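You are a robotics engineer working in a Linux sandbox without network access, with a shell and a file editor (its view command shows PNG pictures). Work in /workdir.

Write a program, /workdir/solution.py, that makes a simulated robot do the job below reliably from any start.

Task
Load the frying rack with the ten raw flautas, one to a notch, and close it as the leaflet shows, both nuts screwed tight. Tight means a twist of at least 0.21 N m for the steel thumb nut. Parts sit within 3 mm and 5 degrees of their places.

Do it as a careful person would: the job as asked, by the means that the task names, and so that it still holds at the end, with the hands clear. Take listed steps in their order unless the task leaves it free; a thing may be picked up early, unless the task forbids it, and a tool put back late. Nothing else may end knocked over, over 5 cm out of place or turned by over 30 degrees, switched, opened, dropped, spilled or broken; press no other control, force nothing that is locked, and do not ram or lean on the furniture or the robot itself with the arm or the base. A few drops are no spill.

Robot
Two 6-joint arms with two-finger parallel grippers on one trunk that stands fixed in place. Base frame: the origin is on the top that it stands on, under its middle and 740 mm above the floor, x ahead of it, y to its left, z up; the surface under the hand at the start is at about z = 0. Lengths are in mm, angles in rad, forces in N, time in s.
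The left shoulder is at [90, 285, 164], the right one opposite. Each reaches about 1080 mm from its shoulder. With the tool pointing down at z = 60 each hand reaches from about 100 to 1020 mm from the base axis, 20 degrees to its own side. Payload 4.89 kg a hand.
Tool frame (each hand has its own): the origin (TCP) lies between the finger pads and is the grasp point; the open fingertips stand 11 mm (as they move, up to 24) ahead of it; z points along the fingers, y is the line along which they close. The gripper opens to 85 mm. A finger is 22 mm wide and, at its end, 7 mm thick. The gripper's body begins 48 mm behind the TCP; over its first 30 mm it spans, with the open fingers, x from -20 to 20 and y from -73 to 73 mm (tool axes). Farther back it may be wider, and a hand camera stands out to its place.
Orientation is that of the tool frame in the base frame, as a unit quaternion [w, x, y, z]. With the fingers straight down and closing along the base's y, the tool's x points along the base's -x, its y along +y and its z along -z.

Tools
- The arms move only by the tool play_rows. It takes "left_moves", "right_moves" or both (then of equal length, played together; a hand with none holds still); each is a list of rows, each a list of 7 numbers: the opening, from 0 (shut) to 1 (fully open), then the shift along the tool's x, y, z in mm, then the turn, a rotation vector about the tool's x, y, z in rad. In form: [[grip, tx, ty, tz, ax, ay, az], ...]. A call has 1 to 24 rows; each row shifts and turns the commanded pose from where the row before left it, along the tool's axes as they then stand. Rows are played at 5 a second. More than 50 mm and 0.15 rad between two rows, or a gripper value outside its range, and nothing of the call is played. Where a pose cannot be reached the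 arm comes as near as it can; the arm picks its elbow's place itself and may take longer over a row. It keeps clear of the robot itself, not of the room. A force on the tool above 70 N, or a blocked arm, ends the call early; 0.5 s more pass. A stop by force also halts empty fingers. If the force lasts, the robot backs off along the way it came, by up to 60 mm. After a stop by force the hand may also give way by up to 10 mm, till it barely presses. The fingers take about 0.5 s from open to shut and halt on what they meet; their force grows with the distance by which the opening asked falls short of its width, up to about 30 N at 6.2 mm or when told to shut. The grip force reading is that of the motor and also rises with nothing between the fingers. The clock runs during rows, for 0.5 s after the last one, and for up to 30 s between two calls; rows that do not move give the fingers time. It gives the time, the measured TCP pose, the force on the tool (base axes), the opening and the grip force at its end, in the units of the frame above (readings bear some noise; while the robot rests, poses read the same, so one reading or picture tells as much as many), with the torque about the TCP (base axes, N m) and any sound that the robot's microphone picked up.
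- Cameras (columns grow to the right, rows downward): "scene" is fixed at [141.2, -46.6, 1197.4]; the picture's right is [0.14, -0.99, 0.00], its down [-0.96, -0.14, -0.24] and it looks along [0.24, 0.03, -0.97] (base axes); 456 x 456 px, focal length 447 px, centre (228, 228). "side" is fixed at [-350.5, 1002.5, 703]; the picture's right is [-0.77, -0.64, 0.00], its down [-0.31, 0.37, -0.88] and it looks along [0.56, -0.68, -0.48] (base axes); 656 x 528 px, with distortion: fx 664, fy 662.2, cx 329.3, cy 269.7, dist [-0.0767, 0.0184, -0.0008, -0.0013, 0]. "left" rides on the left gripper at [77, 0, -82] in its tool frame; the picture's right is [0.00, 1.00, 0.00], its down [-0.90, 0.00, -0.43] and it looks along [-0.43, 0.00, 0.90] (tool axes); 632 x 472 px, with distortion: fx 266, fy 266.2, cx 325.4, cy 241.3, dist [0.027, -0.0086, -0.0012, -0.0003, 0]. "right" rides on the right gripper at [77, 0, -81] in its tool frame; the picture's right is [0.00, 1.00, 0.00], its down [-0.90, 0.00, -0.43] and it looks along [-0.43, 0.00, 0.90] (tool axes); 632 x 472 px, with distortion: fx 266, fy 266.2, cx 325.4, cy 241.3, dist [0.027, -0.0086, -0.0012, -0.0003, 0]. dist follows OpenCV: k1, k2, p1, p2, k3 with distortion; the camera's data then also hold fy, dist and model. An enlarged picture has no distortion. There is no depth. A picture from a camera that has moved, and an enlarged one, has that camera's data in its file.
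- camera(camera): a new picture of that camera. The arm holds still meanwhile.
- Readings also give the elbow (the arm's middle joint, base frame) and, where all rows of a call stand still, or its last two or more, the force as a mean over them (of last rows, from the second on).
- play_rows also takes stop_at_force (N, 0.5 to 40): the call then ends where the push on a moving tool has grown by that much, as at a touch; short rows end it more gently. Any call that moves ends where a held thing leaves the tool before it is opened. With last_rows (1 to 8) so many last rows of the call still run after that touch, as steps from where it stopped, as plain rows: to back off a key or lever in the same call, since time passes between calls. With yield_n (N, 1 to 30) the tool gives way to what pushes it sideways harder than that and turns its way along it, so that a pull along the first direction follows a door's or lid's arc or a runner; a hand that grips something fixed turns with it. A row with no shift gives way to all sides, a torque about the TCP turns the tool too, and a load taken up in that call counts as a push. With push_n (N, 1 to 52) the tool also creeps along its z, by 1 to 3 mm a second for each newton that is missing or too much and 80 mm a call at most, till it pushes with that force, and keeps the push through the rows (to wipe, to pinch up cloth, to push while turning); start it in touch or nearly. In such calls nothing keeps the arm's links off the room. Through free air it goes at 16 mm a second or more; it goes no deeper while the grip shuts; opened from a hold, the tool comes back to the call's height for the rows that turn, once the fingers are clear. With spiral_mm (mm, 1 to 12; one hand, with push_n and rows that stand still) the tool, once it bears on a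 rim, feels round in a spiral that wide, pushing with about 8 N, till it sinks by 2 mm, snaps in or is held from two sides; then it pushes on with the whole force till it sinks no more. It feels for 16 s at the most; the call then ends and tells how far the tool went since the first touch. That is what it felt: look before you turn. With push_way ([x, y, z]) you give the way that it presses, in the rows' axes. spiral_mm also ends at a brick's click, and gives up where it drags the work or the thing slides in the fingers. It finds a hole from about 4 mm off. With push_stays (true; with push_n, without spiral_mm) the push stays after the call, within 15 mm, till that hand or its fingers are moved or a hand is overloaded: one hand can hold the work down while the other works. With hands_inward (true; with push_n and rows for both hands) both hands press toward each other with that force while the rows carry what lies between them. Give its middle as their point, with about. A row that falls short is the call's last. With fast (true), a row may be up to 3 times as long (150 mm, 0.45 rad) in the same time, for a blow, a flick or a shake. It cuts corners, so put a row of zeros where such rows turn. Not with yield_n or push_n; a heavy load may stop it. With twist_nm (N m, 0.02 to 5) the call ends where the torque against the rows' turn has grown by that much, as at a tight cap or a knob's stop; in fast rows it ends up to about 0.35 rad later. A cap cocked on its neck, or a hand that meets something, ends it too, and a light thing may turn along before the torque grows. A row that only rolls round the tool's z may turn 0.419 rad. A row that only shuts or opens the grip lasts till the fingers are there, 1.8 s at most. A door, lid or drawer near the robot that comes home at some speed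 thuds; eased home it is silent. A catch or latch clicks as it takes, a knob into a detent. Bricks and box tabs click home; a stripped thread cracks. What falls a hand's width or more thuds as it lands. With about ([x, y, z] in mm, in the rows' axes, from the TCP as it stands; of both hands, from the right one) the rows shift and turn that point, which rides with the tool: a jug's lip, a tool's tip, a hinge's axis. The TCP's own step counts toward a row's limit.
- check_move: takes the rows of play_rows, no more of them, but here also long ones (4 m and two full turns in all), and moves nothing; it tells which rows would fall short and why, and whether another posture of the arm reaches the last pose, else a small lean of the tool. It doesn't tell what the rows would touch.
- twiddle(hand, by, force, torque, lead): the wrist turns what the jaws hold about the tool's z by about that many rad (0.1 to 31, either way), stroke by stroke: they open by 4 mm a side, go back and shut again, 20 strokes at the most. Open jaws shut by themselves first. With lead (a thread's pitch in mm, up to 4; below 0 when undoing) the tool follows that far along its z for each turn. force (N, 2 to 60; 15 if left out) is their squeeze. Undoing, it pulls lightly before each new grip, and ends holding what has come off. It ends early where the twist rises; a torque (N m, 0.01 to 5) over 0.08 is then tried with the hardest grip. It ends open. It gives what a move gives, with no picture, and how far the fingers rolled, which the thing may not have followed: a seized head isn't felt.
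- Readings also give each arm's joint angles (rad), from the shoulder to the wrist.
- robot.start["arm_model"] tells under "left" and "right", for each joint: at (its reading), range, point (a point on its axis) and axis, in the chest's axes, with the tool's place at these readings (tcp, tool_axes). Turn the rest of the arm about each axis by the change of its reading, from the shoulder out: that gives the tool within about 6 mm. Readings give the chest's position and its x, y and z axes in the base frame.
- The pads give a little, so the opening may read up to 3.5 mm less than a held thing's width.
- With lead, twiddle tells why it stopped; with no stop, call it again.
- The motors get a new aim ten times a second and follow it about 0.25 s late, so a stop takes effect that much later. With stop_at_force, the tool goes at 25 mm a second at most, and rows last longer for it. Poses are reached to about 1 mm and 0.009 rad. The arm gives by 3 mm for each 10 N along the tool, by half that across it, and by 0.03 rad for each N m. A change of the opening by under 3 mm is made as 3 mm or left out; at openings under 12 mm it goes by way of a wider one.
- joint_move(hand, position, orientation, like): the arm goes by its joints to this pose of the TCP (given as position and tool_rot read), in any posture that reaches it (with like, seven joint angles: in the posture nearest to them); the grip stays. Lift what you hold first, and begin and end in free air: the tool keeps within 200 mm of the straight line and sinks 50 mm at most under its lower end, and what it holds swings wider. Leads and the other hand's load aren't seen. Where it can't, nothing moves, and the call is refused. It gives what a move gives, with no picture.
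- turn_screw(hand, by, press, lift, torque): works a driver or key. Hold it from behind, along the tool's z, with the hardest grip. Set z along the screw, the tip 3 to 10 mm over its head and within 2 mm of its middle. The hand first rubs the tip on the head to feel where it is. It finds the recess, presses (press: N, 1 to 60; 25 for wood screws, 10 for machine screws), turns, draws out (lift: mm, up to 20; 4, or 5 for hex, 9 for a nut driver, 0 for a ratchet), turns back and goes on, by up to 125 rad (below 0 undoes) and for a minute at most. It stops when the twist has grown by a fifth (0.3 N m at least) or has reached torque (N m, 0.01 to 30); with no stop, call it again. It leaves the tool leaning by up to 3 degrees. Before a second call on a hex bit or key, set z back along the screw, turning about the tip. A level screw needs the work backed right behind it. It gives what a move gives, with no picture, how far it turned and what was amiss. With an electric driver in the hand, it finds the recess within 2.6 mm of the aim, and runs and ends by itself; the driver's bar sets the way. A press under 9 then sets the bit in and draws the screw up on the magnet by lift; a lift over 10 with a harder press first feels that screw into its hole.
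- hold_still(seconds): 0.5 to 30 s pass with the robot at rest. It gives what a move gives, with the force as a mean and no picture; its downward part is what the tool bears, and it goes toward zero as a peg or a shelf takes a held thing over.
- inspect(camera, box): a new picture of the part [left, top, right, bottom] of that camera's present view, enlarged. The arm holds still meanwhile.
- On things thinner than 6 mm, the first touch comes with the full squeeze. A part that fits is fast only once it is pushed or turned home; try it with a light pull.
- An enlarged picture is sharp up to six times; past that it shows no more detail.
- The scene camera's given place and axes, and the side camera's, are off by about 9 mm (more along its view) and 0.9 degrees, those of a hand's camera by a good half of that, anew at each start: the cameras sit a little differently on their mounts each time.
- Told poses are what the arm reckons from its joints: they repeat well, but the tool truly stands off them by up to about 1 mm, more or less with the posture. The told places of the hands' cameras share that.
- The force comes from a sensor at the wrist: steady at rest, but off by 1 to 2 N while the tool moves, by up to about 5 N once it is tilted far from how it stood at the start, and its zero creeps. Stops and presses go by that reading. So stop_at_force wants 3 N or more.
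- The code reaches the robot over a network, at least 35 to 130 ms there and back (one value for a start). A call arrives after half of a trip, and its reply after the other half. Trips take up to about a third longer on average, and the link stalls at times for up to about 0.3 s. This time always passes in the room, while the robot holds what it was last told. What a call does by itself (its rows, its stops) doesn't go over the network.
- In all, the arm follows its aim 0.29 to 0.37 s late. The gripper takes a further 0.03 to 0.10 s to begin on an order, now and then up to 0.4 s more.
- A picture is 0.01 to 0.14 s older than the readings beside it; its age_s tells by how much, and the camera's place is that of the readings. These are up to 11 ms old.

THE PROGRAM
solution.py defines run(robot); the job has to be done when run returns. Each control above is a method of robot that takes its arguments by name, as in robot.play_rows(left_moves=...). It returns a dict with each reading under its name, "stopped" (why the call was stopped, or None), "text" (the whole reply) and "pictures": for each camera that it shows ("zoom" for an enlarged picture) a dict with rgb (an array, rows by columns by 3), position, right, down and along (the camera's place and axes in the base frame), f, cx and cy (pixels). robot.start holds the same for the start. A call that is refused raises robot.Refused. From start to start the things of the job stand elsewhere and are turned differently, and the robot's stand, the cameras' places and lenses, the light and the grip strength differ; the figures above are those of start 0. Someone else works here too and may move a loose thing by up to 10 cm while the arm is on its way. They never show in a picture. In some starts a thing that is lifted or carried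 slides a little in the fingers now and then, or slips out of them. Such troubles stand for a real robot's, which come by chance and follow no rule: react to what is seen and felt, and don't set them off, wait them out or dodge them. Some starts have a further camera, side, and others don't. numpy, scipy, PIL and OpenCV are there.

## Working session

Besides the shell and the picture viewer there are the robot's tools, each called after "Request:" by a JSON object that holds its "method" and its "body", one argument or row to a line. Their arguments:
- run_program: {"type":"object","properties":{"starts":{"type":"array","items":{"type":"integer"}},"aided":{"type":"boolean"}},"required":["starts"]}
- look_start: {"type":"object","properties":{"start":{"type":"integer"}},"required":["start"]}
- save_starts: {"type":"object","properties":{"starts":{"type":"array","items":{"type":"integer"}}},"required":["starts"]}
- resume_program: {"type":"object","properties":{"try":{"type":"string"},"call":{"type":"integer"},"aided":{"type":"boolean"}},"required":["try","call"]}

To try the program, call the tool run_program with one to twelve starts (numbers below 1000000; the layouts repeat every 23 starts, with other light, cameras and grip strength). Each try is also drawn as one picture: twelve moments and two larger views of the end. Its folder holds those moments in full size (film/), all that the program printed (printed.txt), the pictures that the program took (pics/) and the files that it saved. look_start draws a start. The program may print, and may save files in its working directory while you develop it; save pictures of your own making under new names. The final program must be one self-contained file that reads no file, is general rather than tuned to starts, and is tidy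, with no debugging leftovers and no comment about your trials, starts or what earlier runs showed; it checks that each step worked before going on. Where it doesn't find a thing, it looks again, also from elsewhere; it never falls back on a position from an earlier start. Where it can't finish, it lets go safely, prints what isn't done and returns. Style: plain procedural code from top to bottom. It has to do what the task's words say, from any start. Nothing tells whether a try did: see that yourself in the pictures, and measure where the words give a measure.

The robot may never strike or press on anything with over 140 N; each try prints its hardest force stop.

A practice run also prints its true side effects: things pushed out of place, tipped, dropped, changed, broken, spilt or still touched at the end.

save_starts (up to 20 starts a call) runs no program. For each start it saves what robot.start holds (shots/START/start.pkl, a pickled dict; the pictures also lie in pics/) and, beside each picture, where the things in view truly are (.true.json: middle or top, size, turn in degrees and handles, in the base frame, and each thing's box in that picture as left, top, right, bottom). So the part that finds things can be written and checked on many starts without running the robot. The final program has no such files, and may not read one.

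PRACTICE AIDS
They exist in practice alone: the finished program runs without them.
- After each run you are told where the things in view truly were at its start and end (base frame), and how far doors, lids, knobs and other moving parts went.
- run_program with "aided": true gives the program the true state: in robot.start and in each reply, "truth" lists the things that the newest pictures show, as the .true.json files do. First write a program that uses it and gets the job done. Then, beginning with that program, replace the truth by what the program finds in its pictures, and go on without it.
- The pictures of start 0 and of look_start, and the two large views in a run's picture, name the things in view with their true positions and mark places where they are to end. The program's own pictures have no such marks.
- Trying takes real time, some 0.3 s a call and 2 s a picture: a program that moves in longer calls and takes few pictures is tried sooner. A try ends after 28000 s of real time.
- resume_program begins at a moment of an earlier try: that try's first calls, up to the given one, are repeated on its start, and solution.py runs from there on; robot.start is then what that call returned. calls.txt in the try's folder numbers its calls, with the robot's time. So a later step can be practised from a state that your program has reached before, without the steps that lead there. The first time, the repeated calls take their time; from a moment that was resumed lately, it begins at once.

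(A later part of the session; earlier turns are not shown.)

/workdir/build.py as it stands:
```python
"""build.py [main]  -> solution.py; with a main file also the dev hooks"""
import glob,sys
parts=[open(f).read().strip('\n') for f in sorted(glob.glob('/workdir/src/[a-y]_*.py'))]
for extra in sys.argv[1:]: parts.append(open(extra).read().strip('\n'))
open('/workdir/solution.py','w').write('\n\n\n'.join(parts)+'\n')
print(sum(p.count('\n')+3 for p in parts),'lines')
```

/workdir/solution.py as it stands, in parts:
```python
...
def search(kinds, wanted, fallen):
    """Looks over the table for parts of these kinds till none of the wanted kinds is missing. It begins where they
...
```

View /workdir/runs/057_start245/film.png

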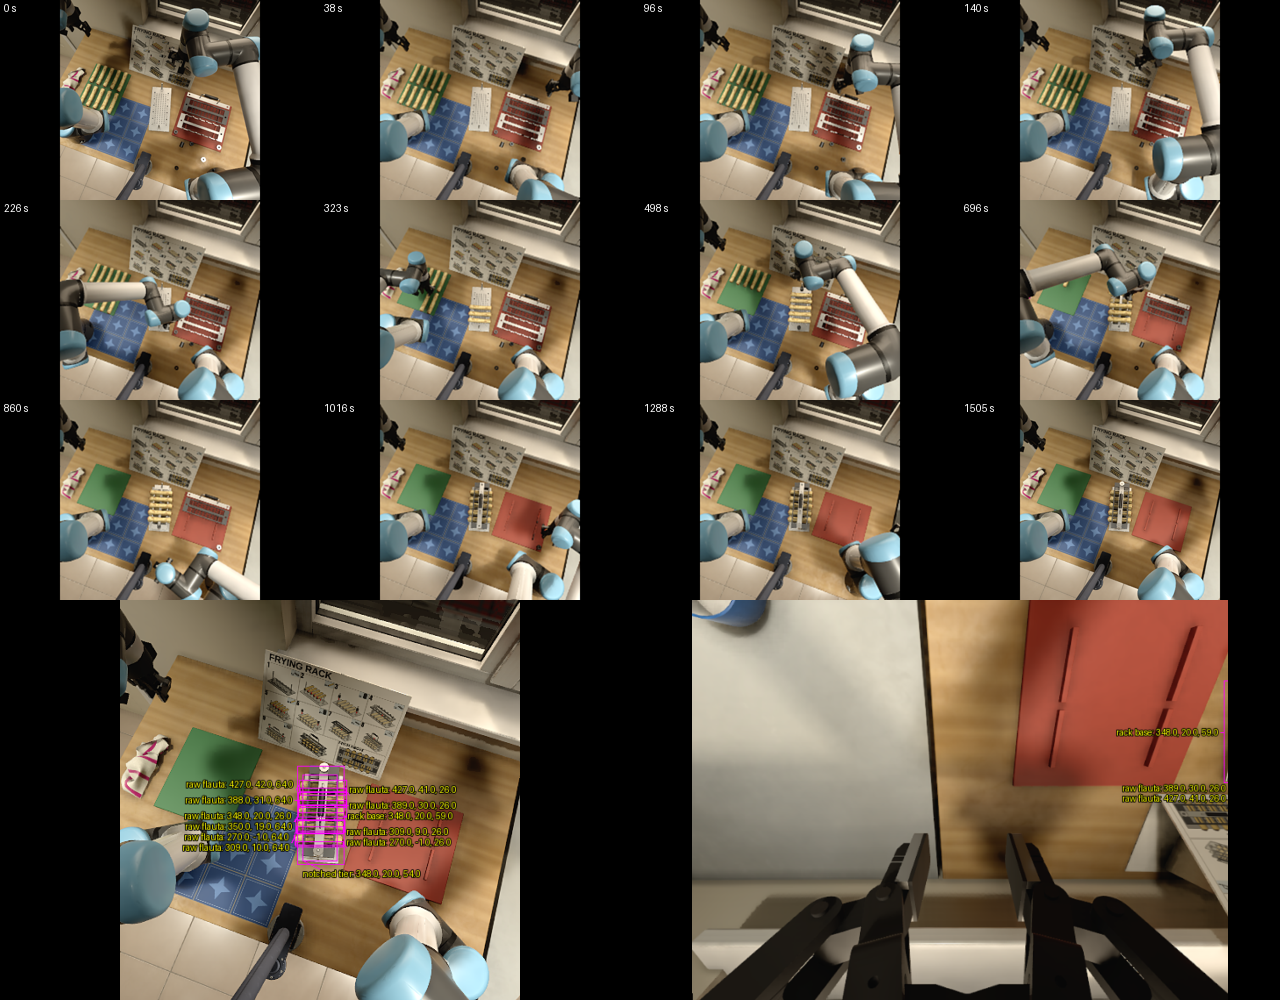

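```bash
cd /workdir && python3 build.py && awk 'length>120{print FILENAME": "FNR}' solution.py; python3 - <<'E'
import ast,re,builtins
src=open('/workdir/solution.py').read(); t=ast.parse(src)
top=[]
for n in t.body:
    if isinstance(n,(ast.FunctionDef,ast.ClassDef)): top.append(n.name)
    elif isinstance(n,ast.Assign):
        for x in n.targets: top+= [e.id for e in ast.walk(x) if isinstance(e,ast.Name)]
    elif isinstance(n,(ast.Import,ast.ImportFrom)): top+=[(a.asname or a.name) for a in n.names]
loads=[n.id for n in ast.walk(t) if isinstance(n,ast.Name) and isinstance(n.ctx,ast.Load)]
print('unused top',[n for n in top if n not in loads]); print('dups',{n for n in top if top.count(n)>1})
for f in t.body:
    if isinstance(f,ast.FunctionDef):
        st={n.id for n in ast.walk(f) if isinstance(n,ast.Name) and isinstance(n.ctx,ast.Store)}|{a.arg for a in ast.walk(f) if isinstance(a,ast.arg)}|{n.name for n in ast.walk(f) if isinstance(n,(ast.FunctionDef,ast.ExceptHandler))}
        ld={n.id for n in ast.walk(f) if isinstance(n,ast.Name) and isinstance(n.ctx,ast.Load)}
        u=st-ld-{'_',f.name,None}
        if u: print(f.name,'unused',u)
        m=ld-st-set(top)-set(dir(builtins))
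        if m: print(f.name,'undefined',m)
print([l for l in src.splitlines() if re.search(r'open\(|pickle|truth|debug|TODO|start \d|\brun \d',l)])
print(src.count('print('), len(src.splitlines()))
E
cp solution.py clean_v1.py
```

```text
1852 lines
unused top ['run']
dups set()
[]
4 1850
```

Request:
{"method": "run_program", "body": {
  "starts": [255,256,257,258,259,260,261,262,263,264,265,266]
}}

```text
start 255: the program ran to its end; ended at 1501 s after 794 calls; force stops 0; side effects: none; picture: runs/058_start255/film.png
truly, at the start (base frame, mm): rack base middle [383.0, 93.0, 59.0], turned -85.0 degrees; raw flauta middle [284.0, 482.0, 20.0], turned -91.0 degrees; raw flauta middle [283.0, 435.0, 20.0], turned -91.0 degrees; raw flauta middle [282.0, 388.0, 20.0], turned -91.0 degrees; raw flauta middle [281.0, 341.0, 20.0], turned -91.0 degrees; raw flauta middle [281.0, 294.0, 20.0], turned -91.0 degrees; dark spacer middle [275.0, -16.0, 15.0], turned 134.0 degrees; dark spacer middle [252.0, 32.0, 15.0], turned -171.0 degrees; raw flauta middle [434.0, 480.0, 20.0], turned -91.0 degrees; raw flauta middle [433.0, 433.0, 20.0], turned -91.0 degrees; raw flauta middle [432.0, 386.0, 20.0], turned -91.0 degrees; raw flauta middle [431.0, 339.0, 20.0], turned -91.0 degrees; raw flauta middle [431.0, 292.0, 20.0], turned -91.0 degrees; dark spacer middle [155.0, -278.0, 15.0], turned -51.0 degrees; dark spacer middle [124.0, -222.0, 15.0], turned -160.0 degrees; notched tier middle [308.0, -235.0, 31.0], turned -90.0 degrees
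truly, at the end (base frame, mm): rack base middle [383.0, 93.0, 59.0], turned -86.0 degrees; raw flauta middle [384.0, 53.0, 26.0], turned -85.0 degrees; raw flauta middle [389.0, 12.0, 26.0], turned -86.0 degrees; raw flauta middle [382.0, 93.0, 26.0], turned -85.0 degrees; raw flauta middle [381.0, 134.0, 26.0], turned -85.0 degrees; raw flauta middle [375.0, 173.0, 26.0], turned -85.0 degrees; dark spacer middle [373.0, 215.0, 29.0], turned 118.0 degrees; dark spacer middle [392.0, -28.0, 29.0], turned -174.0 degrees; raw flauta middle [376.0, 174.0, 64.0], turned -85.0 degrees; raw flauta middle [379.0, 134.0, 64.0], turned -85.0 degrees; raw flauta middle [382.0, 93.0, 64.0], turned -85.0 degrees; raw flauta middle [386.0, 53.0, 64.0], turned -85.0 degrees; raw flauta middle [390.0, 12.0, 64.0], turned -85.0 degrees; dark spacer middle [373.0, 215.0, 67.0], turned -48.0 degrees; dark spacer middle [392.0, -29.0, 67.0], turned -145.0 degrees; notched tier middle [383.0, 93.0, 55.0], turned -86.0 degrees
The rack is loaded and closed, and both nuts are tight.

start 256: the program ran to its end; ended at 1496 s after 739 calls; force stops 0; side effects: none; picture: runs/058_start256/film.png
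truly, at the start (base frame, mm): rack base middle [367.0, 80.0, 59.0], turned -96.0 degrees; raw flauta middle [284.0, 464.0, 20.0], turned -90.0 degrees; raw flauta middle [284.0, 417.0, 20.0], turned -90.0 degrees; raw flauta middle [284.0, 370.0, 20.0], turned -90.0 degrees; raw flauta middle [285.0, 323.0, 20.0], turned -90.0 degrees; raw flauta middle [285.0, 276.0, 20.0], turned -90.0 degrees; dark spacer middle [261.0, 20.0, 15.0], turned -60.0 degrees; dark spacer middle [211.0, -34.0, 15.0], turned -60.0 degrees; raw flauta middle [434.0, 464.0, 20.0], turned -90.0 degrees; raw flauta middle [434.0, 417.0, 20.0], turned -90.0 degrees; raw flauta middle [434.0, 370.0, 20.0], turned -90.0 degrees; raw flauta middle [435.0, 323.0, 20.0], turned -90.0 degrees; raw flauta middle [435.0, 276.0, 20.0], turned -90.0 degrees; dark spacer middle [184.0, -321.0, 15.0], turned -5.0 degrees; dark spacer middle [189.0, -246.0, 15.0], turned 132.0 degrees; notched tier middle [319.0, -244.0, 31.0], turned -89.0 degrees
truly, at the end (base frame, mm): rack base middle [367.0, 80.0, 59.0], turned -96.0 degrees; raw flauta middle [370.0, 121.0, 26.0], turned -96.0 degrees; raw flauta middle [376.0, 161.0, 26.0], turned -96.0 degrees; raw flauta middle [358.0, 0.0, 26.0], turned -96.0 degrees; raw flauta middle [367.0, 81.0, 26.0], turned -96.0 degrees; raw flauta middle [363.0, 40.0, 26.0], turned -96.0 degrees; dark spacer middle [379.0, 201.0, 29.0], turned -14.0 degrees; dark spacer middle [354.0, -41.0, 29.0], turned -72.0 degrees; raw flauta middle [368.0, 80.0, 64.0], turned -96.0 degrees; raw flauta middle [371.0, 120.0, 64.0], turned -96.0 degrees; raw flauta middle [376.0, 161.0, 64.0], turned -96.0 degrees; raw flauta middle [357.0, 0.0, 64.0], turned -96.0 degrees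; raw flauta middle [363.0, 39.0, 64.0], turned -95.0 degrees; notched tier middle [367.0, 81.0, 54.0], turned -96.0 degrees; cover grid middle [367.0, 80.0, 86.0], turned -96.0 degrees; rack handle middle [367.0, 81.0, 132.0], turned -96.0 degrees
Trying again: the flauta left the fingers
Trying again: the nut left the fingers
The rack is loaded and closed, and both nuts are tight.

start 257: the program ran to its end; ended at 1510 s after 830 calls; force stops 0; side effects: none; picture: runs/058_start257/film.png
truly, at the start (base frame, mm): rack base middle [317.0, 107.0, 59.0], turned 34.0 degrees; raw flauta middle [283.0, 493.0, 20.0], turned -91.0 degrees; raw flauta middle [283.0, 446.0, 20.0], turned -91.0 degrees; raw flauta middle [282.0, 399.0, 20.0], turned -91.0 degrees; raw flauta middle [282.0, 352.0, 20.0], turned -91.0 degrees; raw flauta middle [282.0, 305.0, 20.0], turned -91.0 degrees; dark spacer middle [182.0, -69.0, 15.0], turned -122.0 degrees; dark spacer middle [360.0, -65.0, 15.0], turned 134.0 degrees; raw flauta middle [433.0, 491.0, 20.0], turned -91.0 degrees; raw flauta middle [433.0, 444.0, 20.0], turned -91.0 degrees; raw flauta middle [432.0, 397.0, 20.0], turned -91.0 degrees; raw flauta middle [432.0, 350.0, 20.0], turned -91.0 degrees; raw flauta middle [432.0, 303.0, 20.0], turned -91.0 degrees; dark spacer middle [184.0, -339.0, 10.0], turned 96.0 degrees; dark spacer middle [228.0, -273.0, 23.0], turned -163.0 degrees; notched tier middle [315.0, -245.0, 31.0], turned -90.0 degrees
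truly, at the end (base frame, mm): rack base middle [317.0, 107.0, 59.0], turned 34.0 degrees; raw flauta middle [250.0, 60.0, 26.0], turned -145.0 degrees; raw flauta middle [283.0, 83.0, 26.0], turned -147.0 degrees; raw flauta middle [316.0, 107.0, 26.0], turned -146.0 degrees; raw flauta middle [350.0, 129.0, 26.0], turned -146.0 degrees; raw flauta middle [385.0, 151.0, 26.0], turned -146.0 degrees; dark spacer middle [216.0, 38.0, 29.0], turned -108.0 degrees; dark spacer middle [418.0, 175.0, 29.0], turned 168.0 degrees; raw flauta middle [351.0, 131.0, 64.0], turned -147.0 degrees; raw flauta middle [384.0, 153.0, 64.0], turned -146.0 degrees; raw flauta middle [284.0, 84.0, 64.0], turned -146.0 degrees; raw flauta middle [317.0, 107.0, 64.0], turned -146.0 degrees; raw flauta middle [249.0, 62.0, 64.0], turned -146.0 degrees; notched tier middle [317.0, 107.0, 55.0], turned -146.0 degrees; cover grid middle [317.0, 107.0, 86.0], turned 34.0 degrees; rack handle middle [318.0, 106.0, 132.0], turned -146.0 degrees
Trying again: the flauta isn't where it was
Trying again: the grid left the fingers
The rack is loaded and closed, and both nuts are tight.

start 258: the program ran to its end; ended at 1577 s after 809 calls; force stops 0; side effects: none; picture: runs/058_start258/film.png
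truly, at the start (base frame, mm): rack base middle [383.0, 65.0, 59.0], turned -87.0 degrees; raw flauta middle [285.0, 482.0, 20.0], turned -89.0 degrees; raw flauta middle [286.0, 435.0, 20.0], turned -89.0 degrees; raw flauta middle [287.0, 388.0, 20.0], turned -89.0 degrees; raw flauta middle [288.0, 341.0, 20.0], turned -89.0 degrees; raw flauta middle [289.0, 294.0, 20.0], turned -89.0 degrees; dark spacer middle [197.0, 20.0, 15.0], turned -170.0 degrees; dark spacer middle [224.0, -38.0, 15.0], turned 131.0 degrees; raw flauta middle [435.0, 485.0, 20.0], turned -89.0 degrees; raw flauta middle [436.0, 438.0, 20.0], turned -89.0 degrees; raw flauta middle [437.0, 391.0, 20.0], turned -89.0 degrees; raw flauta middle [438.0, 344.0, 20.0], turned -89.0 degrees; raw flauta middle [439.0, 297.0, 20.0], turned -89.0 degrees; dark spacer middle [180.0, -209.0, 15.0], turned -46.0 degrees; dark spacer middle [239.0, -223.0, 23.0], turned -55.0 degrees; notched tier middle [315.0, -245.0, 31.0], turned -90.0 degrees
truly, at the end (base frame, mm): rack base middle [382.0, 65.0, 59.0], turned -87.0 degrees; raw flauta middle [385.0, -15.0, 26.0], turned -87.0 degrees; raw flauta middle [380.0, 105.0, 26.0], turned -87.0 degrees; raw flauta middle [378.0, 145.0, 26.0], turned -87.0 degrees; raw flauta middle [383.0, 25.0, 26.0], turned -87.0 degrees; raw flauta middle [382.0, 65.0, 26.0], turned -87.0 degrees; dark spacer middle [387.0, -57.0, 67.0], turned 162.0 degrees; raw flauta middle [386.0, -17.0, 64.0], turned -87.0 degrees; raw flauta middle [381.0, 65.0, 64.0], turned -87.0 degrees; raw flauta middle [377.0, 147.0, 64.0], turned -87.0 degrees; raw flauta middle [378.0, 106.0, 64.0], turned -87.0 degrees; raw flauta middle [383.0, 24.0, 64.0], turned -87.0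 degrees; dark spacer middle [387.0, -57.0, 29.0], turned -59.0 degrees; dark spacer middle [376.0, 187.0, 29.0], turned -18.0 degrees; notched tier middle [381.0, 65.0, 55.0], turned -87.0 degrees; cover grid middle [382.0, 65.0, 86.0], turned -87.0 degrees
Trying again: the spacer isn't where it was
Trying again: the spacer left the fingers
Trying again: the flauta left the fingers
Trying again: the flauta left the fingers
Trying again: the flauta left the fingers
Trying again: the handle catches on a post
The rack is loaded and closed, and both nuts are tight.

start 259: the program ran to its end; ended at 1547 s after 767 calls; force stops 0; side effects: none; picture: runs/058_start259/film.png
truly, at the start (base frame, mm): rack base middle [314.0, 107.0, 59.0], turned -29.0 degrees; raw flauta middle [288.0, 473.0, 20.0], turned -91.0 degrees; raw flauta middle [287.0, 426.0, 20.0], turned -91.0 degrees; raw flauta middle [286.0, 379.0, 20.0], turned -91.0 degrees; raw flauta middle [285.0, 332.0, 20.0], turned -91.0 degrees; raw flauta middle [285.0, 285.0, 20.0], turned -91.0 degrees; dark spacer middle [386.0, -77.0, 15.0], turned -60.0 degrees; dark spacer middle [190.0, -61.0, 15.0], turned -69.0 degrees; raw flauta middle [438.0, 470.0, 20.0], turned -91.0 degrees; raw flauta middle [437.0, 423.0, 20.0], turned -91.0 degrees; raw flauta middle [436.0, 376.0, 20.0], turned -91.0 degrees; raw flauta middle [435.0, 329.0, 20.0], turned -91.0 degrees; raw flauta middle [435.0, 282.0, 20.0], turned -91.0 degrees; dark spacer middle [190.0, -219.0, 15.0], turned -61.0 degrees; dark spacer middle [94.0, -311.0, 15.0], turned -136.0 degrees; notched tier middle [315.0, -245.0, 31.0], turned -90.0 degrees
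truly, at the end (base frame, mm): rack base middle [314.0, 107.0, 59.0], turned -29.0 degrees; raw flauta middle [385.0, 67.0, 26.0], turned -29.0 degrees; raw flauta middle [243.0, 146.0, 26.0], turned -29.0 degrees; raw flauta middle [279.0, 127.0, 26.0], turned -29.0 degrees; raw flauta middle [350.0, 86.0, 26.0], turned -29.0 degrees; raw flauta middle [314.0, 107.0, 26.0], turned -29.0 degrees; dark spacer middle [420.0, 48.0, 29.0], turned -89.0 degrees; dark spacer middle [207.0, 166.0, 29.0], turned -48.0 degrees; raw flauta middle [385.0, 67.0, 64.0], turned -29.0 degrees; raw flauta middle [243.0, 144.0, 64.0], turned -29.0 degrees; raw flauta middle [278.0, 126.0, 64.0], turned -29.0 degrees; raw flauta middle [314.0, 105.0, 64.0], turned -29.0 degrees; raw flauta middle [350.0, 86.0, 64.0], turned -29.0 degrees; dark spacer middle [206.0, 166.0, 67.0], turned -155.0 degrees; dark spacer middle [420.0, 47.0, 67.0], turned -151.0 degrees; notched tier middle [315.0, 107.0, 55.0], turned 151.0 degrees
Trying again: the spacer isn't where it was
Trying again: the nut left the fingers
The rack is loaded and closed, and both nuts are tight.

start 260: the program ran to its end; ended at 1450 s after 697 calls; force stops 0; side effects: none; picture: runs/058_start260/film.png
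truly, at the start (base frame, mm): rack base middle [339.0, 52.0, 59.0], turned 176.0 degrees; raw flauta middle [276.0, 478.0, 20.0], turned -86.0 degrees; raw flauta middle [279.0, 431.0, 20.0], turned -86.0 degrees; raw flauta middle [282.0, 384.0, 20.0], turned -86.0 degrees; raw flauta middle [285.0, 337.0, 20.0], turned -86.0 degrees; raw flauta middle [288.0, 290.0, 20.0], turned -86.0 degrees; dark spacer middle [177.0, -74.0, 15.0], turned -111.0 degrees; dark spacer middle [184.0, -123.0, 10.0], turned -78.0 degrees; raw flauta middle [425.0, 488.0, 20.0], turned -86.0 degrees; raw flauta middle [428.0, 441.0, 20.0], turned -86.0 degrees; raw flauta middle [431.0, 394.0, 20.0], turned -86.0 degrees; raw flauta middle [434.0, 347.0, 20.0], turned -86.0 degrees; raw flauta middle [438.0, 300.0, 20.0], turned -86.0 degrees; dark spacer middle [195.0, -279.0, 15.0], turned 154.0 degrees; dark spacer middle [137.0, -211.0, 15.0], turned -21.0 degrees; notched tier middle [315.0, -245.0, 31.0], turned -90.0 degrees
truly, at the end (base frame, mm): rack base middle [339.0, 52.0, 59.0], turned 176.0 degrees; raw flauta middle [419.0, 45.0, 26.0], turned 176.0 degrees; raw flauta middle [378.0, 49.0, 64.0], turned 176.0 degrees; raw flauta middle [338.0, 53.0, 64.0], turned 176.0 degrees; raw flauta middle [338.0, 51.0, 26.0], turned 176.0 degrees; raw flauta middle [378.0, 48.0, 26.0], turned 176.0 degrees; dark spacer middle [217.0, 61.0, 29.0], turned -105.0 degrees; dark spacer middle [460.0, 43.0, 67.0], turned -41.0 degrees; raw flauta middle [257.0, 56.0, 26.0], turned 176.0 degrees; raw flauta middle [297.0, 55.0, 64.0], turned 176.0 degrees; raw flauta middle [258.0, 57.0, 64.0], turned 176.0 degrees; raw flauta middle [419.0, 46.0, 64.0], turned 176.0 degrees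; raw flauta middle [298.0, 54.0, 26.0], turned 176.0 degrees; dark spacer middle [460.0, 43.0, 29.0], turned -171.0 degrees; dark spacer middle [217.0, 61.0, 67.0], turned -11.0 degrees; notched tier middle [338.0, 52.0, 54.0], turned 176.0 degrees
The rack is loaded and closed, and both nuts are tight.

start 261: the program ran to its end; ended at 1536 s after 742 calls; force stops 0; side effects: none; picture: runs/058_start261/film.png
truly, at the start (base frame, mm): rack base middle [323.0, 44.0, 59.0], turned -31.0 degrees; raw flauta middle [294.0, 437.0, 20.0], turned -94.0 degrees; raw flauta middle [290.0, 390.0, 20.0], turned -94.0 degrees; raw flauta middle [287.0, 343.0, 20.0], turned -94.0 degrees; raw flauta middle [283.0, 296.0, 20.0], turned -94.0 degrees; raw flauta middle [280.0, 249.0, 20.0], turned -94.0 degrees; dark spacer middle [294.0, -132.0, 15.0], turned -105.0 degrees; dark spacer middle [244.0, -113.0, 10.0], turned -7.0 degrees; raw flauta middle [443.0, 426.0, 20.0], turned -94.0 degrees; raw flauta middle [440.0, 379.0, 20.0], turned -94.0 degrees; raw flauta middle [437.0, 332.0, 20.0], turned -94.0 degrees; raw flauta middle [433.0, 285.0, 20.0], turned -94.0 degrees; raw flauta middle [430.0, 238.0, 20.0], turned -94.0 degrees; dark spacer middle [157.0, -271.0, 15.0], turned 20.0 degrees; dark spacer middle [166.0, -369.0, 15.0], turned 178.0 degrees; notched tier middle [315.0, -295.0, 31.0], turned -90.0 degrees
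truly, at the end (base frame, mm): rack base middle [323.0, 43.0, 59.0], turned -31.0 degrees; raw flauta middle [357.0, 23.0, 26.0], turned 149.0 degrees; raw flauta middle [392.0, 1.0, 26.0], turned 149.0 degrees; raw flauta middle [322.0, 43.0, 26.0], turned 150.0 degrees; raw flauta middle [253.0, 84.0, 26.0], turned 149.0 degrees; raw flauta middle [287.0, 64.0, 26.0], turned 149.0 degrees; dark spacer middle [218.0, 105.0, 29.0], turned -139.0 degrees; dark spacer middle [428.0, -19.0, 67.0], turned -83.0 degrees; raw flauta middle [392.0, 1.0, 64.0], turned 149.0 degrees; raw flauta middle [323.0, 43.0, 64.0], turned 149.0 degrees; raw flauta middle [358.0, 23.0, 64.0], turned 149.0 degrees; raw flauta middle [289.0, 64.0, 64.0], turned 149.0 degrees; raw flauta middle [253.0, 84.0, 64.0], turned 149.0 degrees; dark spacer middle [427.0, -19.0, 29.0], turned 9.0 degrees; dark spacer middle [218.0, 105.0, 67.0], turned 162.0 degrees; notched tier middle [324.0, 43.0, 54.0], turned -31.0 degrees
Trying again: the flauta isn't where it was
The rack is loaded and closed, and both nuts are tight.

start 262: the program ran to its end; ended at 1349 s after 752 calls; force stops 0; side effects: none; picture: runs/058_start262/film.png
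truly, at the start (base frame, mm): rack base middle [405.0, -118.0, 59.0], turned 81.0 degrees; raw flauta middle [287.0, 274.0, 20.0], turned -90.0 degrees; raw flauta middle [287.0, 227.0, 20.0], turned -90.0 degrees; raw flauta middle [287.0, 180.0, 20.0], turned -90.0 degrees; raw flauta middle [287.0, 133.0, 20.0], turned -90.0 degrees; raw flauta middle [287.0, 86.0, 20.0], turned -90.0 degrees; dark spacer middle [231.0, -280.0, 15.0], turned -177.0 degrees; dark spacer middle [187.0, -223.0, 15.0], turned 10.0 degrees; raw flauta middle [437.0, 274.0, 20.0], turned -90.0 degrees; raw flauta middle [437.0, 227.0, 20.0], turned -90.0 degrees; raw flauta middle [437.0, 180.0, 20.0], turned -90.0 degrees; raw flauta middle [437.0, 133.0, 20.0], turned -90.0 degrees; raw flauta middle [437.0, 86.0, 20.0], turned -90.0 degrees; dark spacer middle [227.0, -509.0, 23.0], turned -95.0 degrees; dark spacer middle [142.0, -536.0, 15.0], turned 158.0 degrees; notched tier middle [315.0, -445.0, 31.0], turned -90.0 degrees
truly, at the end (base frame, mm): rack base middle [404.0, -118.0, 59.0], turned 81.0 degrees; raw flauta middle [392.0, -199.0, 26.0], turned -98.0 degrees; raw flauta middle [410.0, -78.0, 26.0], turned -99.0 degrees; raw flauta middle [391.0, -199.0, 64.0], turned -98.0 degrees; raw flauta middle [398.0, -159.0, 64.0], turned -98.0 degrees; raw flauta middle [417.0, -39.0, 26.0], turned -99.0 degrees; dark spacer middle [385.0, -239.0, 67.0], turned 129.0 degrees; raw flauta middle [404.0, -119.0, 26.0], turned -99.0 degrees; raw flauta middle [398.0, -160.0, 26.0], turned -99.0 degrees; raw flauta middle [416.0, -39.0, 64.0], turned -99.0 degrees; raw flauta middle [410.0, -79.0, 64.0], turned -99.0 degrees; raw flauta middle [404.0, -119.0, 64.0],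 turned -99.0 degrees; dark spacer middle [385.0, -239.0, 29.0], turned -64.0 degrees; dark spacer middle [423.0, 3.0, 67.0], turned -90.0 degrees; notched tier middle [404.0, -119.0, 54.0], turned 81.0 degrees; cover grid middle [403.0, -118.0, 86.0], turned -99.0 degrees
Trying again: the flauta isn't where it was
The rack is loaded and closed, and both nuts are tight.

start 263: the program ran to its end; ended at 1387 s after 666 calls; force stops 0; side effects: none; picture: runs/058_start263/film.png
truly, at the start (base frame, mm): rack base middle [348.0, 94.0, 59.0], turned -43.0 degrees; raw flauta middle [281.0, 470.0, 20.0], turned -90.0 degrees; raw flauta middle [281.0, 423.0, 20.0], turned -90.0 degrees; raw flauta middle [281.0, 376.0, 20.0], turned -90.0 degrees; raw flauta middle [281.0, 329.0, 20.0], turned -90.0 degrees; raw flauta middle [281.0, 282.0, 20.0], turned -90.0 degrees; dark spacer middle [188.0, -118.0, 15.0], turned 157.0 degrees; dark spacer middle [194.0, -173.0, 15.0], turned -69.0 degrees; raw flauta middle [431.0, 471.0, 20.0], turned -90.0 degrees; raw flauta middle [431.0, 424.0, 20.0], turned -90.0 degrees; raw flauta middle [431.0, 377.0, 20.0], turned -90.0 degrees; raw flauta middle [431.0, 330.0, 20.0], turned -90.0 degrees; raw flauta middle [431.0, 283.0, 20.0], turned -90.0 degrees; dark spacer middle [148.0, -226.0, 15.0], turned 101.0 degrees; dark spacer middle [129.0, -310.0, 15.0], turned -129.0 degrees; notched tier middle [320.0, -239.0, 31.0], turned -91.0 degrees
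truly, at the end (base frame, mm): rack base middle [348.0, 93.0, 59.0], turned -44.0 degrees; raw flauta middle [406.0, 38.0, 26.0], turned -44.0 degrees; raw flauta middle [318.0, 120.0, 64.0], turned -44.0 degrees; raw flauta middle [289.0, 149.0, 64.0], turned -44.0 degrees; raw flauta middle [347.0, 92.0, 26.0], turned -43.0 degrees; raw flauta middle [377.0, 66.0, 26.0], turned -43.0 degrees; dark spacer middle [435.0, 9.0, 29.0], turned 144.0 degrees; dark spacer middle [259.0, 178.0, 29.0], turned -43.0 degrees; raw flauta middle [406.0, 37.0, 64.0], turned -43.0 degrees; raw flauta middle [290.0, 149.0, 26.0], turned -44.0 degrees; raw flauta middle [319.0, 122.0, 26.0], turned -44.0 degrees; raw flauta middle [347.0, 94.0, 64.0], turned -44.0 degrees; raw flauta middle [377.0, 65.0, 64.0], turned -43.0 degrees; dark spacer middle [259.0, 178.0, 67.0], turned 130.0 degrees; dark spacer middle [435.0, 9.0, 67.0], turned -141.0 degrees; notched tier middle [347.0, 93.0, 54.0], turned -44.0 degrees
The rack is loaded and closed, and both nuts are tight.

start 264: the program ran to its end; ended at 1379 s after 809 calls; force stops 0; side effects: none; picture: runs/058_start264/film.png
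truly, at the start (base frame, mm): rack base middle [318.0, -19.0, 59.0], turned 62.0 degrees; raw flauta middle [287.0, 374.0, 20.0], turned -90.0 degrees; raw flauta middle [287.0, 327.0, 20.0], turned -90.0 degrees; raw flauta middle [287.0, 280.0, 20.0], turned -90.0 degrees; raw flauta middle [287.0, 233.0, 20.0], turned -90.0 degrees; raw flauta middle [287.0, 186.0, 20.0], turned -90.0 degrees; dark spacer middle [183.0, -228.0, 15.0], turned 102.0 degrees; dark spacer middle [245.0, -204.0, 23.0], turned -118.0 degrees; raw flauta middle [437.0, 374.0, 20.0], turned -90.0 degrees; raw flauta middle [437.0, 327.0, 20.0], turned -90.0 degrees; raw flauta middle [437.0, 280.0, 20.0], turned -90.0 degrees; raw flauta middle [437.0, 233.0, 20.0], turned -90.0 degrees; raw flauta middle [437.0, 186.0, 20.0], turned -90.0 degrees; dark spacer middle [249.0, -313.0, 23.0], turned -173.0 degrees; dark spacer middle [174.0, -308.0, 15.0], turned 126.0 degrees; notched tier middle [319.0, -342.0, 31.0], turned -90.0 degrees
truly, at the end (base frame, mm): rack base middle [317.0, -19.0, 59.0], turned 62.0 degrees; raw flauta middle [279.0, -91.0, 26.0], turned -118.0 degrees; raw flauta middle [337.0, 17.0, 26.0], turned -118.0 degrees; raw flauta middle [318.0, -19.0, 26.0], turned -118.0 degrees; raw flauta middle [356.0, 52.0, 26.0], turned -118.0 degrees; raw flauta middle [298.0, -57.0, 26.0], turned -118.0 degrees; dark spacer middle [260.0, -127.0, 29.0], turned -99.0 degrees; raw flauta middle [280.0, -90.0, 64.0], turned -118.0 degrees; raw flauta middle [317.0, -19.0, 64.0], turned -118.0 degrees; raw flauta middle [337.0, 17.0, 64.0], turned -118.0 degrees; raw flauta middle [356.0, 53.0, 64.0], turned -118.0 degrees; raw flauta middle [299.0, -55.0, 64.0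], turned -118.0 degrees; dark spacer middle [259.0, -127.0, 67.0], turned -126.0 degrees; dark spacer middle [375.0, 88.0, 29.0], turned 110.0 degrees; notched tier middle [318.0, -18.0, 54.0], turned 62.0 degrees; cover grid middle [317.0, -19.0, 86.0], turned -118.0 degrees
Trying again: the spacer isn't where it was
Trying again: the nut left the fingers
The rack is loaded and closed, and both nuts are tight.

start 265: the program ran to its end; ended at 1561 s after 727 calls; force stops 0; side effects: none; picture: runs/058_start265/film.png
truly, at the start (base frame, mm): rack base middle [331.0, 131.0, 59.0], turned 161.0 degrees; raw flauta middle [291.0, 476.0, 20.0], turned -90.0 degrees; raw flauta middle [291.0, 429.0, 20.0], turned -90.0 degrees; raw flauta middle [292.0, 382.0, 20.0], turned -90.0 degrees; raw flauta middle [292.0, 335.0, 20.0], turned -90.0 degrees; raw flauta middle [292.0, 288.0, 20.0], turned -90.0 degrees; dark spacer middle [232.0, -45.0, 15.0], turned -121.0 degrees; dark spacer middle [319.0, -67.0, 15.0], turned 13.0 degrees; raw flauta middle [441.0, 477.0, 20.0], turned -90.0 degrees; raw flauta middle [441.0, 430.0, 20.0], turned -90.0 degrees; raw flauta middle [442.0, 383.0, 20.0], turned -90.0 degrees; raw flauta middle [442.0, 336.0, 20.0], turned -90.0 degrees; raw flauta middle [442.0, 289.0, 20.0], turned -90.0 degrees; dark spacer middle [165.0, -338.0, 15.0], turned -156.0 degrees; dark spacer middle [209.0, -235.0, 23.0], turned -43.0 degrees; notched tier middle [306.0, -255.0, 31.0], turned -89.0 degrees
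truly, at the end (base frame, mm): rack base middle [330.0, 130.0, 59.0], turned 161.0 degrees; raw flauta middle [408.0, 105.0, 26.0], turned 161.0 degrees; raw flauta middle [330.0, 130.0, 26.0], turned 161.0 degrees; raw flauta middle [292.0, 144.0, 26.0], turned 161.0 degrees; raw flauta middle [254.0, 157.0, 26.0], turned 161.0 degrees; raw flauta middle [368.0, 117.0, 26.0], turned 161.0 degrees; dark spacer middle [446.0, 91.0, 29.0], turned -120.0 degrees; dark spacer middle [215.0, 171.0, 67.0], turned 32.0 degrees; raw flauta middle [331.0, 132.0, 64.0], turned 161.0 degrees; raw flauta middle [291.0, 145.0, 64.0], turned 161.0 degrees; raw flauta middle [254.0, 157.0, 64.0], turned 161.0 degrees; raw flauta middle [368.0, 118.0, 64.0], turned 161.0 degrees; raw flauta middle [407.0, 105.0, 64.0], turned 161.0 degrees; dark spacer middle [446.0, 90.0, 67.0], turned -146.0 degrees; dark spacer middle [215.0, 171.0, 29.0], turned -10.0 degrees; notched tier middle [331.0, 130.0, 54.0], turned 161.0 degrees
Trying again: the flauta left the fingers
The rack is loaded and closed, and both nuts are tight.

start 266: the program ran to its end; ended at 3334 s after 1257 calls; force stops 0; side effects: none; picture: runs/058_start266/film.png
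truly, at the start (base frame, mm): rack base middle [322.0, -37.0, 59.0], turned -173.0 degrees; raw flauta middle [288.0, 325.0, 20.0], turned -92.0 degrees; raw flauta middle [286.0, 278.0, 20.0], turned -92.0 degrees; raw flauta middle [285.0, 231.0, 20.0], turned -92.0 degrees; raw flauta middle [283.0, 184.0, 20.0], turned -92.0 degrees; raw flauta middle [282.0, 137.0, 20.0], turned -92.0 degrees; dark spacer middle [195.0, -323.0, 15.0], turned -151.0 degrees; dark spacer middle [220.0, -175.0, 15.0], turned 152.0 degrees; raw flauta middle [438.0, 320.0, 20.0], turned -92.0 degrees; raw flauta middle [436.0, 273.0, 20.0], turned -92.0 degrees; raw flauta middle [435.0, 226.0, 20.0], turned -92.0 degrees; raw flauta middle [433.0, 179.0, 20.0], turned -92.0 degrees; raw flauta middle [432.0, 132.0, 20.0], turned -92.0 degrees; dark spacer middle [238.0, -361.0, 23.0], turned -90.0 degrees; dark spacer middle [184.0, -408.0, 15.0], turned -24.0 degrees; notched tier middle [315.0, -395.0, 31.0], turned -90.0 degrees
truly, at the end (base frame, mm): rack base middle [322.0, -37.0, 59.0], turned -173.0 degrees; raw flauta middle [281.0, -43.0, 26.0], turned -173.0 degrees; raw flauta middle [363.0, -32.0, 26.0], turned -175.0 degrees; raw flauta middle [321.0, -37.0, 26.0], turned -173.0 degrees; raw flauta middle [401.0, -27.0, 64.0], turned -173.0 degrees; raw flauta middle [361.0, -32.0, 64.0], turned -174.0 degrees; dark spacer middle [443.0, -23.0, 29.0], turned -144.0 degrees; dark spacer middle [200.0, -51.0, 29.0], turned 161.0 degrees; raw flauta middle [402.0, -28.0, 26.0], turned -173.0 degrees; raw flauta middle [241.0, -46.0, 64.0], turned -173.0 degrees; raw flauta middle [282.0, -42.0, 64.0], turned -173.0 degrees; raw flauta middle [322.0, -36.0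, 64.0], turned -173.0 degrees; raw flauta middle [241.0, -48.0, 26.0], turned -173.0 degrees; dark spacer middle [200.0, -52.0, 67.0], turned -71.0 degrees; dark spacer middle [443.0, -23.0, 67.0], turned 13.0 degrees; notched tier middle [322.0, -38.0, 55.0], turned 7.0 degrees
Trying again: the spacer left the fingers
Trying again: the flauta isn't where it was
Trying again: the flauta left the fingers
Trying again: the arm can't get where it was sent
Trying again: the nut left the fingers
Stopped, as a nut wouldn't go into its place. Not yet in place: nut.
```

```bash
cd /workdir; cmp solution.py clean_v1.py && echo same; ls runs/058_start266 runs/058_start266/film; ls runs/058_start266/pics | wc -l; ls runs/058_start266/pics | tail -8; cat runs/058_start266/printed.txt; tail -5 runs/058_start266/calls.txt; grep -n twiddle runs/058_start266/calls.txt | tr '\n' ';'
```

```text
same
runs/058_start266:
calls.txt
film
film.png
pics
printed.txt
solution.py

runs/058_start266/film:
00_0s.png
01_47s.png
02_137s.png
03_234s.png
04_480s.png
05_754s.png
06_1037s.png
07_1286s.png
08_1758s.png
09_2289s.png
10_3038s.png
11_3334s.png
494
981_zoom.json
981_zoom.png
984_zoom.json
984_zoom.png
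992_zoom.json
992_zoom.png
994_zoom.json
994_zoom.png
Trying again: the spacer left the fingers
Trying again: the flauta isn't where it was
Trying again: the flauta left the fingers
Trying again: the arm can't get where it was sent
Trying again: the nut left the fingers
Stopped, as a nut wouldn't go into its place. Not yet in place: nut.
1253 3262.5 s play_rows
1254 3325.8 s twiddle
1255 3330.3 s play_rows
1256 3330.5 s check_move
1257 3333.5 s play_rows
1079:1079 1909.0 s twiddle;1085:1085 1983.1 s twiddle;1091:1091 2018.2 s twiddle;1158:1158 2141.4 s twiddle;1164:1164 2213.8 s twiddle;1170:1170 2289.4 s twiddle;1176:1176 2365.2 s twiddle;1182:1182 2438.1 s twiddle;1188:1188 2513.8 s twiddle;1194:1194 2586.5 s twiddle;1200:1200 2662.0 s twiddle;1206:1206 2736.8 s twiddle;1212:1212 2810.8 s twiddle;1218:1218 2883.5 s twiddle;1224:1224 2956.1 s twiddle;1230:1230 3029.2 s twiddle;1236:1236 3103.4 s twiddle;1242:1242 3176.7 s twiddle;1248:1248 3250.8 s twiddle;1254:1254 3325.8 s twiddle;
```

View /workdir/runs/058_start266/film.png

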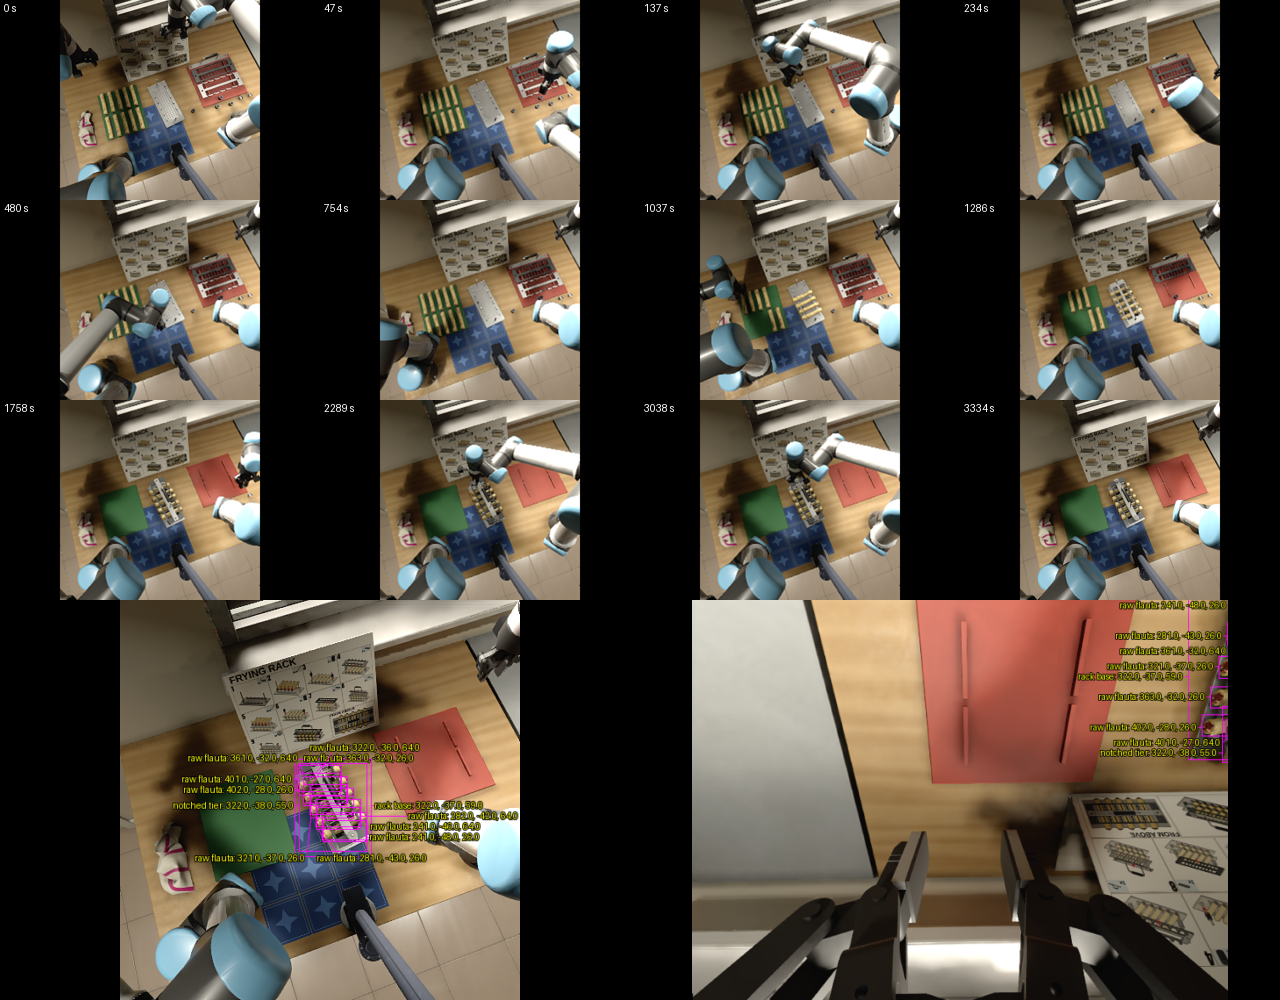

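```bash
cd /workdir; cmp solution.py clean_v1.py && echo same; ls runs | tail -15; ls runs/058_start266/pics | sort -n | tail -60; tail -30 runs/058_start266/printed.txt; wc -l solution.py
```

```text
same
055_start254
056_start254
057_start245
058_start255
058_start256
058_start257
058_start258
058_start259
058_start260
058_start261
058_start262
058_start263
058_start264
058_start265
058_start266
1147_zoom.json
1147_zoom.png
1153_zoom.json
1153_zoom.png
1160_zoom.json
1160_zoom.png
1166_zoom.json
1166_zoom.png
1168_zoom.json
1168_zoom.png
1178_zoom.json
1178_zoom.png
1182_zoom.json
1182_zoom.png
1187_zoom.json
1187_zoom.png
1189_zoom.json
1189_zoom.png
1194_zoom.json
1194_zoom.png
1206_zoom.json
1206_zoom.png
1208_zoom.json
1208_zoom.png
1216_zoom.json
1216_zoom.png
1218_zoom.json
1218_zoom.png
1228_zoom.json
1228_zoom.png
1234_zoom.json
1234_zoom.png
1241_zoom.json
1241_zoom.png
1247_zoom.json
1247_zoom.png
1254_zoom.json
1254_zoom.png
1260_zoom.json
1260_zoom.png
1267_zoom.json
1267_zoom.png
1273_zoom.json
1273_zoom.png
1280_zoom.json
1280_zoom.png
1286_zoom.json
1286_zoom.png
1293_zoom.json
1293_zoom.png
1299_zoom.json
1299_zoom.png
1305_zoom.json
1305_zoom.png
1312_zoom.json
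1312_zoom.png
1318_zoom.json
1318_zoom.png
1325_zoom.json
1325_zoom.png
Trying again: the spacer left the fingers
Trying again: the flauta isn't where it was
Trying again: the flauta left the fingers
Trying again: the arm can't get where it was sent
Trying again: the nut left the fingers
Stopped, as a nut wouldn't go into its place. Not yet in place: nut.
1850 solution.py
```

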